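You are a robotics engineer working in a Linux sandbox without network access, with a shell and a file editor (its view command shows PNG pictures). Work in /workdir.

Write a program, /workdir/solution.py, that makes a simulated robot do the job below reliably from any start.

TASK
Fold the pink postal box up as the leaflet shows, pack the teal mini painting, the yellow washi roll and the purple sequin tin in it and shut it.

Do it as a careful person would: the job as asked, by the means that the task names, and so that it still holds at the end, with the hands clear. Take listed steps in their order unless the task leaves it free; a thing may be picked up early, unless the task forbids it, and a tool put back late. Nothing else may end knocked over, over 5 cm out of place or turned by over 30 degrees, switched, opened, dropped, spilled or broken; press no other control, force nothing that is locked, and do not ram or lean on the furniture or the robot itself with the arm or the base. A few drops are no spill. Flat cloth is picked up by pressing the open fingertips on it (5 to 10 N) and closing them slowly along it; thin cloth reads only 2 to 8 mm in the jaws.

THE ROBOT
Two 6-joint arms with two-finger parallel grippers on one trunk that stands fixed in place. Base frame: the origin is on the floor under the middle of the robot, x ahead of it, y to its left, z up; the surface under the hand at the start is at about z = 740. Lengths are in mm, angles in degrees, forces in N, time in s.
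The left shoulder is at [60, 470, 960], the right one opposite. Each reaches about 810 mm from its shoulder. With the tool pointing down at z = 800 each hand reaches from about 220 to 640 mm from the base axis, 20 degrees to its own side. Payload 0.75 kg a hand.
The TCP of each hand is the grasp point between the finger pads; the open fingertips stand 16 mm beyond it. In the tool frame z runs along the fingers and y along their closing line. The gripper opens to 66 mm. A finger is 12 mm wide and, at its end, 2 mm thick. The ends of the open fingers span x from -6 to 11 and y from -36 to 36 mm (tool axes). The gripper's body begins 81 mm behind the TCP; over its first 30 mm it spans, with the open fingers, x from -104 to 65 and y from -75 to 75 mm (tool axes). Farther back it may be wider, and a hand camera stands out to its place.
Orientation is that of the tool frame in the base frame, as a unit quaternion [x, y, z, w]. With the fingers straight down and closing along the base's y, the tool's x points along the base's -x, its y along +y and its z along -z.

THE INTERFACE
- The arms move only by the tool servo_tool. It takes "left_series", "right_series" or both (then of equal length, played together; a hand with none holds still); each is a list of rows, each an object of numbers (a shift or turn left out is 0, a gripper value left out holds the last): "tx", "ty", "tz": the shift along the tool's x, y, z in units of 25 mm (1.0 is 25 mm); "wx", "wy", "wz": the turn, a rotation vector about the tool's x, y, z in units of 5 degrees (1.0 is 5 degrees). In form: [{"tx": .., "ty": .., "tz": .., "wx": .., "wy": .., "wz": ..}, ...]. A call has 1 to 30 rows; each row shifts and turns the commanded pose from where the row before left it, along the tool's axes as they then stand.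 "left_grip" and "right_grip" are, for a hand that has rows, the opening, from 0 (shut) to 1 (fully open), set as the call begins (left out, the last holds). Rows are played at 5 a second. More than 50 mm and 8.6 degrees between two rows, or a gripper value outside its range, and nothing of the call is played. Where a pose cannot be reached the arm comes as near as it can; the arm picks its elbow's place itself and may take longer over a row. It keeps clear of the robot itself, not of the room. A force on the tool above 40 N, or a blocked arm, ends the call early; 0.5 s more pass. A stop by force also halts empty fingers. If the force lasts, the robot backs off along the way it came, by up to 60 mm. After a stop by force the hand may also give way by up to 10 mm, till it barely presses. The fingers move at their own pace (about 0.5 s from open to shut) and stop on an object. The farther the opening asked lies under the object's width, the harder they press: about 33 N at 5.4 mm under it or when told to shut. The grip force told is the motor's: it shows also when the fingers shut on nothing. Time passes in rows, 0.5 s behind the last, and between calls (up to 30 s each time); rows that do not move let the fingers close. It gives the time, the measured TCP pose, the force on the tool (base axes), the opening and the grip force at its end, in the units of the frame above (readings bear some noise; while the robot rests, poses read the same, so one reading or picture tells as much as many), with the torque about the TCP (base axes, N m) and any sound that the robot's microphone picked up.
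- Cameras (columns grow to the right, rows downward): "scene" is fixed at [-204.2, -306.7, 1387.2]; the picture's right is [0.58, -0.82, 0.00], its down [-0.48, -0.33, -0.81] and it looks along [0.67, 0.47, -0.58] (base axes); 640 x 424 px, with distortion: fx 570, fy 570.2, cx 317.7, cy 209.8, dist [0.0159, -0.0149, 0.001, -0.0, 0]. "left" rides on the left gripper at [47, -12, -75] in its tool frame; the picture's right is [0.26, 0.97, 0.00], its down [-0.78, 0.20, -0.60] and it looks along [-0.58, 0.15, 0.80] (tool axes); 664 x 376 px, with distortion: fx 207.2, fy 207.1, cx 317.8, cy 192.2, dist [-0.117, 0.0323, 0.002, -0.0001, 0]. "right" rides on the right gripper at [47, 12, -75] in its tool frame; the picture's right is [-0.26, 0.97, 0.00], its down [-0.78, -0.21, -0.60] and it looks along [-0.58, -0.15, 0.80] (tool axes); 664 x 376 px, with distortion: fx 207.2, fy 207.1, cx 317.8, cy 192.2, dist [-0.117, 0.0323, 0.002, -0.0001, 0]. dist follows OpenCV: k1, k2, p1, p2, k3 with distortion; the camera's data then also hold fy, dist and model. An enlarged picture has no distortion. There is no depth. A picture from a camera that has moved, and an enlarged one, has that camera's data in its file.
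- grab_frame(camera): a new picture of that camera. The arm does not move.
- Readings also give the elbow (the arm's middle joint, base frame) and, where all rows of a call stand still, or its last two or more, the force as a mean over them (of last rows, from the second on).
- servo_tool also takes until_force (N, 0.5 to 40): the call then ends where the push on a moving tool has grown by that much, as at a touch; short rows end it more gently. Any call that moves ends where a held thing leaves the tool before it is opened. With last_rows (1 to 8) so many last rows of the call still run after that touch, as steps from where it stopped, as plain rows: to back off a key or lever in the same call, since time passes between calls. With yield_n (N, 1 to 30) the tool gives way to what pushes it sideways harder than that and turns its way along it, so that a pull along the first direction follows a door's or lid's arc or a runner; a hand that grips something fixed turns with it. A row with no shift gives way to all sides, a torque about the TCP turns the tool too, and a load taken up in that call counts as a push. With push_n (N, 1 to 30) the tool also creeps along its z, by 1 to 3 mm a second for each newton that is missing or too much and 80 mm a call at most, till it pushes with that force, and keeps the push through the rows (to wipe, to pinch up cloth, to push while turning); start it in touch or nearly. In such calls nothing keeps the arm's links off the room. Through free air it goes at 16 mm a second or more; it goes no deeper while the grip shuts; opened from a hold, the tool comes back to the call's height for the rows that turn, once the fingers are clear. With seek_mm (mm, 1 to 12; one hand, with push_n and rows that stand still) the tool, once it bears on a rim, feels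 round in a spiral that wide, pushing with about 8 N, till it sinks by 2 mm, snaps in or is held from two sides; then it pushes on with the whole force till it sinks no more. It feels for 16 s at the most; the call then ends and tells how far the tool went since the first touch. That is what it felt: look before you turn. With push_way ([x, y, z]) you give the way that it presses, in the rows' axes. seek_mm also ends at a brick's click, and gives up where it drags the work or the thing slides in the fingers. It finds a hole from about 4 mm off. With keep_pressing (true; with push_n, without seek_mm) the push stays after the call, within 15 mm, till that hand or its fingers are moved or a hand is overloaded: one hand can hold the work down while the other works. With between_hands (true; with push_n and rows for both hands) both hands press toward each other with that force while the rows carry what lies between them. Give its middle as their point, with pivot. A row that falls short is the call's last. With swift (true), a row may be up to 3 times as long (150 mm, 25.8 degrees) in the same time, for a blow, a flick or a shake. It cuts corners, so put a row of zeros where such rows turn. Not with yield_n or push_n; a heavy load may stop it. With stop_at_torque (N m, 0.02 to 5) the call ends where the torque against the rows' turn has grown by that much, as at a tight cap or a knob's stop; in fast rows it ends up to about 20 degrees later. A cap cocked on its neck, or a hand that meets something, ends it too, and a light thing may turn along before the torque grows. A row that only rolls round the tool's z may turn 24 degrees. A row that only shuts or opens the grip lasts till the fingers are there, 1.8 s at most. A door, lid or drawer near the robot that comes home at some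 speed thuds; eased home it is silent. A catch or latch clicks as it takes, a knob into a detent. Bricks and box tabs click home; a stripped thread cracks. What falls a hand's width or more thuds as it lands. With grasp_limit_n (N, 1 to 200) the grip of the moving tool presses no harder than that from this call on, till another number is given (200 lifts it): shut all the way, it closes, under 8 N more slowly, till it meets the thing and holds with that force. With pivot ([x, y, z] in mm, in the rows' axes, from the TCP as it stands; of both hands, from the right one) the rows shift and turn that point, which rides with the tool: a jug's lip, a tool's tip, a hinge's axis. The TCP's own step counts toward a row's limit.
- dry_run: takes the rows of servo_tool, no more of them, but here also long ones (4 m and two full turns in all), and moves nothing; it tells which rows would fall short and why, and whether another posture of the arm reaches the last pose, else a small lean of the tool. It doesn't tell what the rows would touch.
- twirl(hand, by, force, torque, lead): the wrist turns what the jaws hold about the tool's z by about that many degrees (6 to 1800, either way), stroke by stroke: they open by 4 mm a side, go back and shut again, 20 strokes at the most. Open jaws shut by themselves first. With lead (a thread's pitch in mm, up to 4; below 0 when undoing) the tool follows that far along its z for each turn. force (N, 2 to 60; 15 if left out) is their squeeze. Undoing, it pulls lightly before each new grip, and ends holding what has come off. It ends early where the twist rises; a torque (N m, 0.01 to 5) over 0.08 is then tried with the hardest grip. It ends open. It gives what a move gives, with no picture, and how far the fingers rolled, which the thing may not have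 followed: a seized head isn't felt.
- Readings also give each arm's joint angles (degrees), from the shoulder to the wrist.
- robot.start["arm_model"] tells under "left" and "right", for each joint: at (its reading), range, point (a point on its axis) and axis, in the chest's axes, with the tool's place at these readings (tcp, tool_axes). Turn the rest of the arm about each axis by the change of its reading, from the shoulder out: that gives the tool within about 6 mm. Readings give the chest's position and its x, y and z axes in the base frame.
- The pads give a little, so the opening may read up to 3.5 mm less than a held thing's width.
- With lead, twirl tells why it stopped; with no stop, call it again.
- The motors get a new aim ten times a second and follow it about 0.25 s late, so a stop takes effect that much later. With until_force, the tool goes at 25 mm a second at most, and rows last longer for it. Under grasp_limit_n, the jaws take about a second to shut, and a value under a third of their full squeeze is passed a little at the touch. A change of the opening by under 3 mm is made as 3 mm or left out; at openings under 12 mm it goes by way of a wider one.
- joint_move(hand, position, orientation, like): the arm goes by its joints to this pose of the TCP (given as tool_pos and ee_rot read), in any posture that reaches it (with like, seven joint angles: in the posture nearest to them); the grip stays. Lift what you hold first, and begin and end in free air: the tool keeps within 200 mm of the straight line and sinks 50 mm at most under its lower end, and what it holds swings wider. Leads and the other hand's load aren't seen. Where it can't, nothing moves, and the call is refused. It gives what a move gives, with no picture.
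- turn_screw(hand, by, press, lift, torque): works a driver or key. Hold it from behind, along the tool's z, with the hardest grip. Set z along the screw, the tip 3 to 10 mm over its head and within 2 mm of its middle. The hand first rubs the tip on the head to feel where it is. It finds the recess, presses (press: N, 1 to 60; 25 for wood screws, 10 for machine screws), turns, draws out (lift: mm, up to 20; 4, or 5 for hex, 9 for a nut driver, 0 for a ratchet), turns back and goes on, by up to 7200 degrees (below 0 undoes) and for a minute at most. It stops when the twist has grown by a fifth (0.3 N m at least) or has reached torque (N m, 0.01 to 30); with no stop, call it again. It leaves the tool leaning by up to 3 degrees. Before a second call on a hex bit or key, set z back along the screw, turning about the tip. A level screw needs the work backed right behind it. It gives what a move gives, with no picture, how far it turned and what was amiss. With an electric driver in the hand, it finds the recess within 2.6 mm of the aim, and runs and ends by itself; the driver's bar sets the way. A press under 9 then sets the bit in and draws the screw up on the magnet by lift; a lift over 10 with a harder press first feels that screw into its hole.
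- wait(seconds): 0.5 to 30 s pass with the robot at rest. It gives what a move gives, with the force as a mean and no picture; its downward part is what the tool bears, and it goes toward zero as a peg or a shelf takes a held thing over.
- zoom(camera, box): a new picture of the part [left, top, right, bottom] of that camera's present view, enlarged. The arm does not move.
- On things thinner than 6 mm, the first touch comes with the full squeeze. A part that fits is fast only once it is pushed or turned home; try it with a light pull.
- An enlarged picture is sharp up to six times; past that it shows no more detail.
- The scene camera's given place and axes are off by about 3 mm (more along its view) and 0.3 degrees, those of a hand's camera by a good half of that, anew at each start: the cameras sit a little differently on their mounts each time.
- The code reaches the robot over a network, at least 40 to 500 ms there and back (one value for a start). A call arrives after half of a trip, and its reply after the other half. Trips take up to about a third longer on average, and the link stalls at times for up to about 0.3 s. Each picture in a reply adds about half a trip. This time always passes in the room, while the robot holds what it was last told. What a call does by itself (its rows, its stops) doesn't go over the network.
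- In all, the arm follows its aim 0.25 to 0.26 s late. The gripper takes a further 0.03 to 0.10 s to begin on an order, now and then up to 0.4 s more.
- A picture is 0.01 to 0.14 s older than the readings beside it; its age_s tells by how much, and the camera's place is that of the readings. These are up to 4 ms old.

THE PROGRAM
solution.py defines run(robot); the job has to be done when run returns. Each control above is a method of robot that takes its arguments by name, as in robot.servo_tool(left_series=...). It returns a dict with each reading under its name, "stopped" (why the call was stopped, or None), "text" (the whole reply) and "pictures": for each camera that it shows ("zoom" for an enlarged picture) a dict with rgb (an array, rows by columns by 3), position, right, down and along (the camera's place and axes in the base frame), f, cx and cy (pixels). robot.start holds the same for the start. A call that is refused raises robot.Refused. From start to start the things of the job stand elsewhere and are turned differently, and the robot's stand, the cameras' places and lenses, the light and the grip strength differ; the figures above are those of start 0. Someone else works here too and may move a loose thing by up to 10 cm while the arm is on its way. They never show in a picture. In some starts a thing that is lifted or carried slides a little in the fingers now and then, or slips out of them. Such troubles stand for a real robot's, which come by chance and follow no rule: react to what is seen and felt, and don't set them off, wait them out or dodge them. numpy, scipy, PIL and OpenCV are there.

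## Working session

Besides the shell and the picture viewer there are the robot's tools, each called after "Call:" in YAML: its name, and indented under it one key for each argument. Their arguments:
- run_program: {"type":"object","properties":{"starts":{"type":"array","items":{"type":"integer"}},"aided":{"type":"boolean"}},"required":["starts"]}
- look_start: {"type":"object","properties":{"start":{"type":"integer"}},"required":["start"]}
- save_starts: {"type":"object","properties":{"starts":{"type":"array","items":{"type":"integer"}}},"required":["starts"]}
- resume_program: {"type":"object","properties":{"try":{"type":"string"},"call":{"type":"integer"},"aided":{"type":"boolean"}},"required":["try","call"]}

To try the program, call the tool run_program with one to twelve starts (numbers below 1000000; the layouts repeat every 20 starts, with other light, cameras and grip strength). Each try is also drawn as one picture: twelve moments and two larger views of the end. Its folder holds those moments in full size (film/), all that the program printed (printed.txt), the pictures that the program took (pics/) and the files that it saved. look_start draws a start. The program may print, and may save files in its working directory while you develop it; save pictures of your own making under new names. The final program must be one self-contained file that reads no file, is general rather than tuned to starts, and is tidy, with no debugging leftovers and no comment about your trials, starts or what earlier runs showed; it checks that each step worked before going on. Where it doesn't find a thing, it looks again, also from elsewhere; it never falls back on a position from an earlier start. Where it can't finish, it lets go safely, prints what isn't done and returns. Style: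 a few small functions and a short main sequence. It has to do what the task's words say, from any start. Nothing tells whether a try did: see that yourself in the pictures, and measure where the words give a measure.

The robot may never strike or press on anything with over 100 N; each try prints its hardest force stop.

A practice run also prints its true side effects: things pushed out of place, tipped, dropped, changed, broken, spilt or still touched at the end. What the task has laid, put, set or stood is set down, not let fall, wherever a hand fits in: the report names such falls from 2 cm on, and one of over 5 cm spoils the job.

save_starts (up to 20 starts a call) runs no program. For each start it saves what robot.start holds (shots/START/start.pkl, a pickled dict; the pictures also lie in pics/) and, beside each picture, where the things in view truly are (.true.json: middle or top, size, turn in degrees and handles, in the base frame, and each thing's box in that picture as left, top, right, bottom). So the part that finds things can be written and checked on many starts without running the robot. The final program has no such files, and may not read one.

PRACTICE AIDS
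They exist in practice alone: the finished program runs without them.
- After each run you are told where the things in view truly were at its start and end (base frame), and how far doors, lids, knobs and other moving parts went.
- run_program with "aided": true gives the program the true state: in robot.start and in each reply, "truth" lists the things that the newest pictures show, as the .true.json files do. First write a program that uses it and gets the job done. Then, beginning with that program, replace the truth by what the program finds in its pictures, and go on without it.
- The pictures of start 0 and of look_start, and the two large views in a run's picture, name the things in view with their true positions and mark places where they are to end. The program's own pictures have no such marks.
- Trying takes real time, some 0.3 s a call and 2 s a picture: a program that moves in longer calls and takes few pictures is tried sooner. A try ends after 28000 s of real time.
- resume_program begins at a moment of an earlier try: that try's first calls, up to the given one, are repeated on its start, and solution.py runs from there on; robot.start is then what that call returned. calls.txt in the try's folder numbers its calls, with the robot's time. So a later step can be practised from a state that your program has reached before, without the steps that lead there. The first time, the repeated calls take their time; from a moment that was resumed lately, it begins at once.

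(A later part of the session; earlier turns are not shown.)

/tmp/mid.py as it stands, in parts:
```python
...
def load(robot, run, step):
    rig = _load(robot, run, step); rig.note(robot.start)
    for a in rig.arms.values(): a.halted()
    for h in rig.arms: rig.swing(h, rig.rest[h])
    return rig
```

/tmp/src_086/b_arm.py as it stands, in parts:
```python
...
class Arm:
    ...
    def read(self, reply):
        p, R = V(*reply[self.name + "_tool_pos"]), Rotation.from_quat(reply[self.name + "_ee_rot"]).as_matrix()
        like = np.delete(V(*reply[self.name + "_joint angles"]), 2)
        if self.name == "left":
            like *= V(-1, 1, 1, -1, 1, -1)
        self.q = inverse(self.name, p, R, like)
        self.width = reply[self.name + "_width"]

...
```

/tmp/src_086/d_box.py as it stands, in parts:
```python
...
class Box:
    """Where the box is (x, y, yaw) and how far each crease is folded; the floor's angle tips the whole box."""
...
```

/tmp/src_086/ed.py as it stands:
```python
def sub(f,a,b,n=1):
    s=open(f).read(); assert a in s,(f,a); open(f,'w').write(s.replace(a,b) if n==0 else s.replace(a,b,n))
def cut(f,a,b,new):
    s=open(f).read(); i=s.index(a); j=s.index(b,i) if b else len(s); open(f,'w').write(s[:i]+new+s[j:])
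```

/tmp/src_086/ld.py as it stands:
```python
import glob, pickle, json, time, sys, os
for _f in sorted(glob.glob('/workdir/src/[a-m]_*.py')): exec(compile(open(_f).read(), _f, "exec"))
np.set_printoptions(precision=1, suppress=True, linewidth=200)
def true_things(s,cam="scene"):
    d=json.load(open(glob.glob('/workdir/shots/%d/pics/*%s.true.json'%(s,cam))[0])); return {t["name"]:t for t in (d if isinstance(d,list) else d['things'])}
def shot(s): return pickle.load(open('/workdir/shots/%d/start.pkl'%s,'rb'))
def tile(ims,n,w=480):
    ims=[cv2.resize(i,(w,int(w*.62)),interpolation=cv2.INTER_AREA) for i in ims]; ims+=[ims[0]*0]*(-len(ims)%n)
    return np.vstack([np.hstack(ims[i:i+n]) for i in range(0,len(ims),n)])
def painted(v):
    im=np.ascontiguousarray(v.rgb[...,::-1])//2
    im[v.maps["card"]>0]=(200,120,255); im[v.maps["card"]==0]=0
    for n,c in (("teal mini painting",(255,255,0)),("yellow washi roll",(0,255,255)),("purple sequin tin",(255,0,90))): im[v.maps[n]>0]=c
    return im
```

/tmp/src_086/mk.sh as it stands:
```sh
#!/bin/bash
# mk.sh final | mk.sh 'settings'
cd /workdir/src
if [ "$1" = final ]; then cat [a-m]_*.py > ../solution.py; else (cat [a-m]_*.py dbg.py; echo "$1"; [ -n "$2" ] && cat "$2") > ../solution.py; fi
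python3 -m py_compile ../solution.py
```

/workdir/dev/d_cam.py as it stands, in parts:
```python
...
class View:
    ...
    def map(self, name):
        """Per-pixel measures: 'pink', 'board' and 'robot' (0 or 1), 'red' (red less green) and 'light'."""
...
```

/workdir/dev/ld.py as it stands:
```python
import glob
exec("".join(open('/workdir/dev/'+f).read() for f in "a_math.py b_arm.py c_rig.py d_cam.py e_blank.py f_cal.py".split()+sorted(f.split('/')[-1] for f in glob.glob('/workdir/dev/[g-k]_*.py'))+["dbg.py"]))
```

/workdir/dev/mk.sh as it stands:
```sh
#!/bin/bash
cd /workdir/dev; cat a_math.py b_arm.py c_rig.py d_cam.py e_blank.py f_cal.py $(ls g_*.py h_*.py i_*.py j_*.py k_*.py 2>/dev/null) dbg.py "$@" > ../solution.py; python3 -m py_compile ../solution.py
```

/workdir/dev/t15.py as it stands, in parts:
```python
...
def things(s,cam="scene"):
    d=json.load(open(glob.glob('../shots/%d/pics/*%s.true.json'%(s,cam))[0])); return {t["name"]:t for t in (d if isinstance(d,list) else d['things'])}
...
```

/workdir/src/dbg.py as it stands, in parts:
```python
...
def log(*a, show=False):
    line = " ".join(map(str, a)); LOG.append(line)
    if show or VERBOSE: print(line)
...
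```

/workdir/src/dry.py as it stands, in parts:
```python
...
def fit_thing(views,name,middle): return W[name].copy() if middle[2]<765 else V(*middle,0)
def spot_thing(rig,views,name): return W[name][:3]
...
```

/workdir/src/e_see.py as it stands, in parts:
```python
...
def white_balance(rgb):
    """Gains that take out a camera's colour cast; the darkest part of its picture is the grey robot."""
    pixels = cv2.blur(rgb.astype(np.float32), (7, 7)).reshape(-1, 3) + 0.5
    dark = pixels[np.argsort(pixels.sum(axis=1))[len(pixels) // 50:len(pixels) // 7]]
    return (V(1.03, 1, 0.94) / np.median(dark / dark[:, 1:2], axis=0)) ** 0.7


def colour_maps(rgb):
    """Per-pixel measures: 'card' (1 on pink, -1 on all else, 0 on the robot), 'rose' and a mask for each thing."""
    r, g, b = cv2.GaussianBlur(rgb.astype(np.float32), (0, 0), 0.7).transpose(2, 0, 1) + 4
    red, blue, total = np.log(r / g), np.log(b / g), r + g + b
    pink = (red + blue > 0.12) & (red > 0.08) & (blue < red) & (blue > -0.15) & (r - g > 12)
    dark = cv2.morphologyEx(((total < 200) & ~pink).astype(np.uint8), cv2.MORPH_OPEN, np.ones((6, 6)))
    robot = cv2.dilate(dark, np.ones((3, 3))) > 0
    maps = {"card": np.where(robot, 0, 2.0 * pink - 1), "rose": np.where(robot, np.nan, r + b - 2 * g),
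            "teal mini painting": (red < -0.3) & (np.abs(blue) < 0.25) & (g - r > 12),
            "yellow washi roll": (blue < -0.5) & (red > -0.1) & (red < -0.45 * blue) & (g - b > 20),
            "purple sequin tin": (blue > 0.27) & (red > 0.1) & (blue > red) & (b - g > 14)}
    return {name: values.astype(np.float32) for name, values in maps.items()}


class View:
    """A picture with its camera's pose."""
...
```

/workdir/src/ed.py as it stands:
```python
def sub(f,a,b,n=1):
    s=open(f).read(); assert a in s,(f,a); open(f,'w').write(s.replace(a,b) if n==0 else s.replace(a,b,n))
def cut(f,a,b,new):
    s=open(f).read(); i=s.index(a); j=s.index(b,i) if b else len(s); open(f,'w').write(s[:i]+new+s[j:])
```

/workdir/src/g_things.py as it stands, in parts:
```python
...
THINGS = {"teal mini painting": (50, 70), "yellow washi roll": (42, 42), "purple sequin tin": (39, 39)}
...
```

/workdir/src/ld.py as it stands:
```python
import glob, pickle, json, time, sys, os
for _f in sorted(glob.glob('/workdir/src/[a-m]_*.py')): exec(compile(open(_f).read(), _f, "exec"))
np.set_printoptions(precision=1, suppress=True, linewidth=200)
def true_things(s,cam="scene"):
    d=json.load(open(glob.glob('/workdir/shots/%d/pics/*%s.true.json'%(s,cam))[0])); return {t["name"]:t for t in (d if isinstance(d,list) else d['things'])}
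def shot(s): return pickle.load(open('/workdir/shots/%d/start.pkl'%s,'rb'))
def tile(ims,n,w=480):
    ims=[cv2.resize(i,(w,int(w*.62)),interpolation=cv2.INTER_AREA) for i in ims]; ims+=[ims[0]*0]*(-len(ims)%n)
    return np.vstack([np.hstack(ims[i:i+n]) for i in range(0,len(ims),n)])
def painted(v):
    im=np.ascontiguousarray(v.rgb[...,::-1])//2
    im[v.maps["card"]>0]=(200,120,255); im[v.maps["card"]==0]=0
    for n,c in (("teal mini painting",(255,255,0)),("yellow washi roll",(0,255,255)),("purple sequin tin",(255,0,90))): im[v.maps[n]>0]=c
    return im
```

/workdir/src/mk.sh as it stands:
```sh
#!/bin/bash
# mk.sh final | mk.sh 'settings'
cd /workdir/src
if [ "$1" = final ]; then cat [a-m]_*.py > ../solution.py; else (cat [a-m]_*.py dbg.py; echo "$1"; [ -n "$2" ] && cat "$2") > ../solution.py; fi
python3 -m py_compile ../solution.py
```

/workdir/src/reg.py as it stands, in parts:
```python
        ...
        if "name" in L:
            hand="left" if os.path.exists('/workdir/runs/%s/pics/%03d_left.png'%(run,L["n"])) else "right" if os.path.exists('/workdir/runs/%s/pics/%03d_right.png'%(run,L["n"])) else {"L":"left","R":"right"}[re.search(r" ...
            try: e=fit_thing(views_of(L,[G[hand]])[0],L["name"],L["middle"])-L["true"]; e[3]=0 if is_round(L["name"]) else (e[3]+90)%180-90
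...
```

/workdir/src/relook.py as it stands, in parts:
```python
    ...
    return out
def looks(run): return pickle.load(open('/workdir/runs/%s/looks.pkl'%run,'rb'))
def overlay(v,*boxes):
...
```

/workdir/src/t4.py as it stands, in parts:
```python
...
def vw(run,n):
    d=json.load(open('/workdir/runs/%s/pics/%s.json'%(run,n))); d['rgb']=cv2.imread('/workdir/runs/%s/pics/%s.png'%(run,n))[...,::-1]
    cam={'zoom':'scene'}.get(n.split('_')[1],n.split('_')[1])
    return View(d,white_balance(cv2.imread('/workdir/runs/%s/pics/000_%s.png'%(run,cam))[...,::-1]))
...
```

View /tmp/v.png

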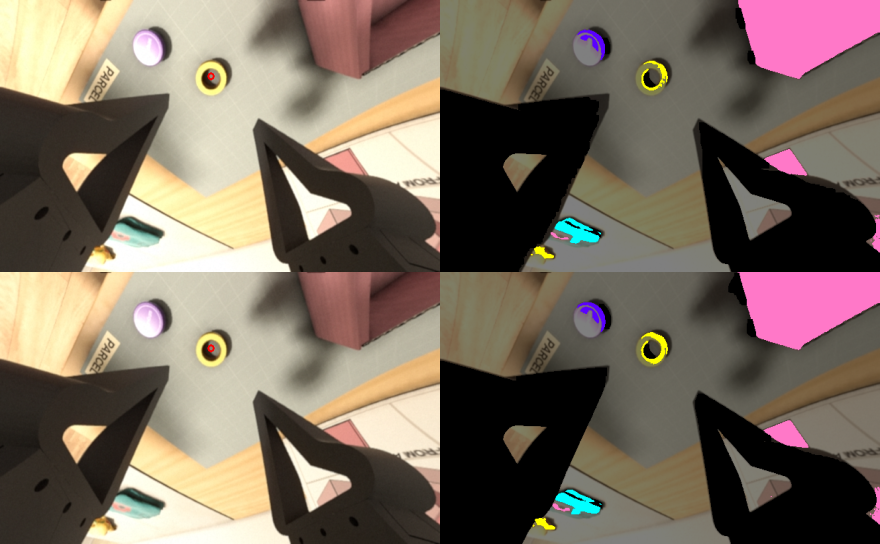

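```bash
cd /workdir/src && cat > t5.py <<'E'
exec(open('ld.py').read())
if len(sys.argv)>2: exec(open(sys.argv[2]).read())
if not os.path.exists('/tmp/things.pkl'):
    D=[]
    for run in sorted(glob.glob('/workdir/runs/*/looks.pkl')):
        r=run.split('/')[-2]
        if r<'086' or r[:3] in('098','099','100','101','103'): continue
        try: S=pickle.load(open(run.replace('looks','states'),'rb')); S=pickle.loads(S[max(S)]); G=S['rig']['gains']
        except Exception: continue
        if not G: continue
        for l in pickle.load(open(run,'rb')):
            if 'name' in l and l['true'] is not None and l['middle'][2]<765 and l['true'][2]<758 and np.linalg.norm(l['middle']-l['true'][:3])<40:
                d=l['views'][0]; c=[json.load(open('/workdir/runs/%s/pics/%s'%(r,f))) for h in('left','right') for f in sorted(x for x in os.listdir('/workdir/runs/%s/pics'%r) if x.endswith(h+'.json'))[:1]]
                if len(c)<2: continue
                h=('left','right')[int(np.argmin([abs(x['cx']-d['centre'][0])+abs(x['cy']-d['centre'][1])+abs(x['f']-d['focal'][0]) for x in c]))]
                if abs(c[0]['cx']-c[1]['cx'])+abs(c[0]['f']-c[1]['f'])<1e-3:
                    m=re.findall(r"\[%d\] \S+ ([LR]) "%(l['n']-1),open(run.replace('looks.pkl','log.txt')).read())
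                    if not m: continue
                    h={'L':'left','R':'right'}[m[0]]
                D.append((r,l['n'],l['name'],l['middle'],l['true'],d,G[h]))
    pickle.dump(D,open('/tmp/things.pkl','wb'))
D=pickle.load(open('/tmp/things.pkl','rb')); R={n:[] for n in THINGS}; bad=[]
for r,n,name,mid,true,d,g in D:
    if name[0] not in sys.argv[1]: continue
    v=View.__new__(View); v.__dict__.update(d); v.rgb=cv2.imdecode(d['rgb'],1); v.maps=colour_maps(v.rgb*g)
    try: e=fit_thing(v,name,mid)[:3]-true[:3]
    except Failed: bad.append((r[:3]+r[9:],n,name[0],'X')); continue
    R[name].append((np.hypot(*e[:2]),e[2]))
    if np.hypot(*e[:2])>7 or abs(e[2])>7: bad.append((r[:3]+r[9:],n,name[0],*e.round().astype(int).tolist()))
for n,a in R.items():
    if a: a=np.array(a); print(n,len(a),'xy',np.percentile(a[:,0],[50,95,99,100]),'z',np.percentile(a[:,1],[0,1,5,50,95,99,100]))
print(len(bad),*[":".join(map(str,b)) for b in bad[:16]])
E
rm -f /tmp/things.pkl; python3 t5.py typ
python3 - <<'E'
exec(open('/workdir/src/ld.py').read())
for r,n,name,mid,true,d,g in pickle.load(open('/tmp/things.pkl','rb')):
    if r[:3]=='102' and n==511:
        v=View.__new__(View); v.__dict__.update(d); rgb=cv2.imdecode(d['rgb'],1); print('gains',g.round(2).tolist())
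        for lab,p in (('roll',(302,112)),('roll',(315,138)),('tin',(212,70)),('wood',(80,60)),('wood',(560,140)),('board',(300,40))):
            c=rgb[p[1]-1:p[1]+2,p[0]-1:p[0]+2].reshape(-1,3).mean(0); k=c*g+4; print(lab,c.round(),"red %.2f blue %.2f"%(np.log(k[0]/k[1]),np.log(k[2]/k[1])))
E
```

```text
teal mini painting 168 xy [1.5 3.3 4.2 4.9] z [-4.5 -4.1 -2.4 -0.3  1.   1.6  1.8]
yellow washi roll 150 xy [1.7 2.9 3.7 4.8] z [-13.1 -10.3  -2.9  -0.7   2.4   5.3   5.4]
purple sequin tin 160 xy [1.8 3.2 4.2 4.8] z [-5.9 -5.1 -3.5 -1.2  0.2  0.4  1.1]
4 0941037:421:y:3:1:-8 1021018:511:y:X 1021018:528:y:2:4:-13 1021018:530:y:3:2:-13
gains [0.91, 1.0, 1.09]
roll [249. 243. 144.] red -0.07 blue -0.43
roll [219. 212. 191.] red -0.06 blue -0.02
tin [254. 255. 254.] red -0.09 blue 0.09
wood [255. 255. 198.] red -0.09 blue -0.16
wood [203. 199. 177.] red -0.07 blue -0.03
board [224. 220. 197.] red -0.07 blue -0.02
```

```bash
cd /workdir/src && cp e_see.py /tmp/e_see_old.py && python3 - <<'E'
exec(open('ed.py').read())
sub('e_see.py','(blue < -0.5) & (red > -0.1) & (red < -0.45 * blue) & (g - b > 20)','(blue + np.minimum(red, 0.1) < -0.4) & (red > -0.15) & (red < -0.45 * blue) & (g - b > 20)')
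E
python3 t5.py y
cat > /tmp/sp.py <<'E'
exec(open('ld.py').read())
class R: pass
out=[];miss=[]
for d in sorted(glob.glob('/workdir/shots/*/start.pkl')):
    s=int(d.split('/')[-2]); P=shot(s)['pictures']; n="yellow washi roll"
    for cam in ('scene','right','left'):
        T=true_things(s,cam); A={**true_things(s,'left'),**true_things(s,'right'),**true_things(s)}
        if n not in A: continue
        rig=R(); rig.home=Box((*A['pink postal box']['centre'][:2],0)); m=spot_thing(rig,[View(P[cam],white_balance(P[cam]['rgb']))],n)
        if m is None:
            if n in T and cam=='scene': miss.append(s)
        elif np.linalg.norm(m[:2]-A[n]['centre'][:2])>(20 if cam=='scene' else 90): out.append((s,cam,m[:2].tolist()))
print(len(glob.glob('/workdir/shots/*/start.pkl')),'wrong',out[:8],'missed',len(miss))
E
python3 /tmp/sp.py; cp e_see.py /tmp/e_see_new.py; cp /tmp/e_see_old.py e_see.py; python3 /tmp/sp.py; cp /tmp/e_see_new.py e_see.py
```

```text
yellow washi roll 151 xy [1.5 2.8 3.1 3.5] z [-2.5 -2.4 -1.8 -0.1  2.5  5.3  5.4]
0
100 wrong [(145, 'scene', [379.0, 32.0])] missed 9
100 wrong [(145, 'scene', [376.0, 35.0])] missed 9
```

```bash
cd /workdir/src && ./mk.sh final && cp ../solution.py ../solution_104.py && wc -l ../solution.py && grep -nE "open\(|pickle|truth|import |print\(|#.*(start|run|tri)" ../solution.py; python3 -m pyflakes ../solution.py 2>&1 | head; python3 - <<'E'
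import ast,re
s=open('/workdir/solution.py').read(); t=ast.parse(s)
names=[n.name for n in ast.walk(t) if isinstance(n,(ast.FunctionDef,ast.ClassDef))]+[x.id for n in t.body if isinstance(n,ast.Assign) for x in ast.walk(n.targets[0]) if isinstance(x,ast.Name)]
print("unused:",[n for n in names if len(re.findall(r'\b%s\b'%n,s))<2])
E
```

```text
1632 ../solution.py
2:import contextlib
3:import copy
4:import re
6:import cv2
7:import numpy as np
8:from scipy.optimize import least_squares
9:from scipy.spatial.transform import Rotation
1609:            print("%s: %s" % (" ".join((step.__name__, *details)), trouble))
1629:            print("Not done:", ", ".join(" ".join((work.__name__, *details)) for work, *details in STEPS[number:]))
1632:    print("The box is folded, packed and shut.")
python3.13: No module named pyflakes
unused: ['run']
```

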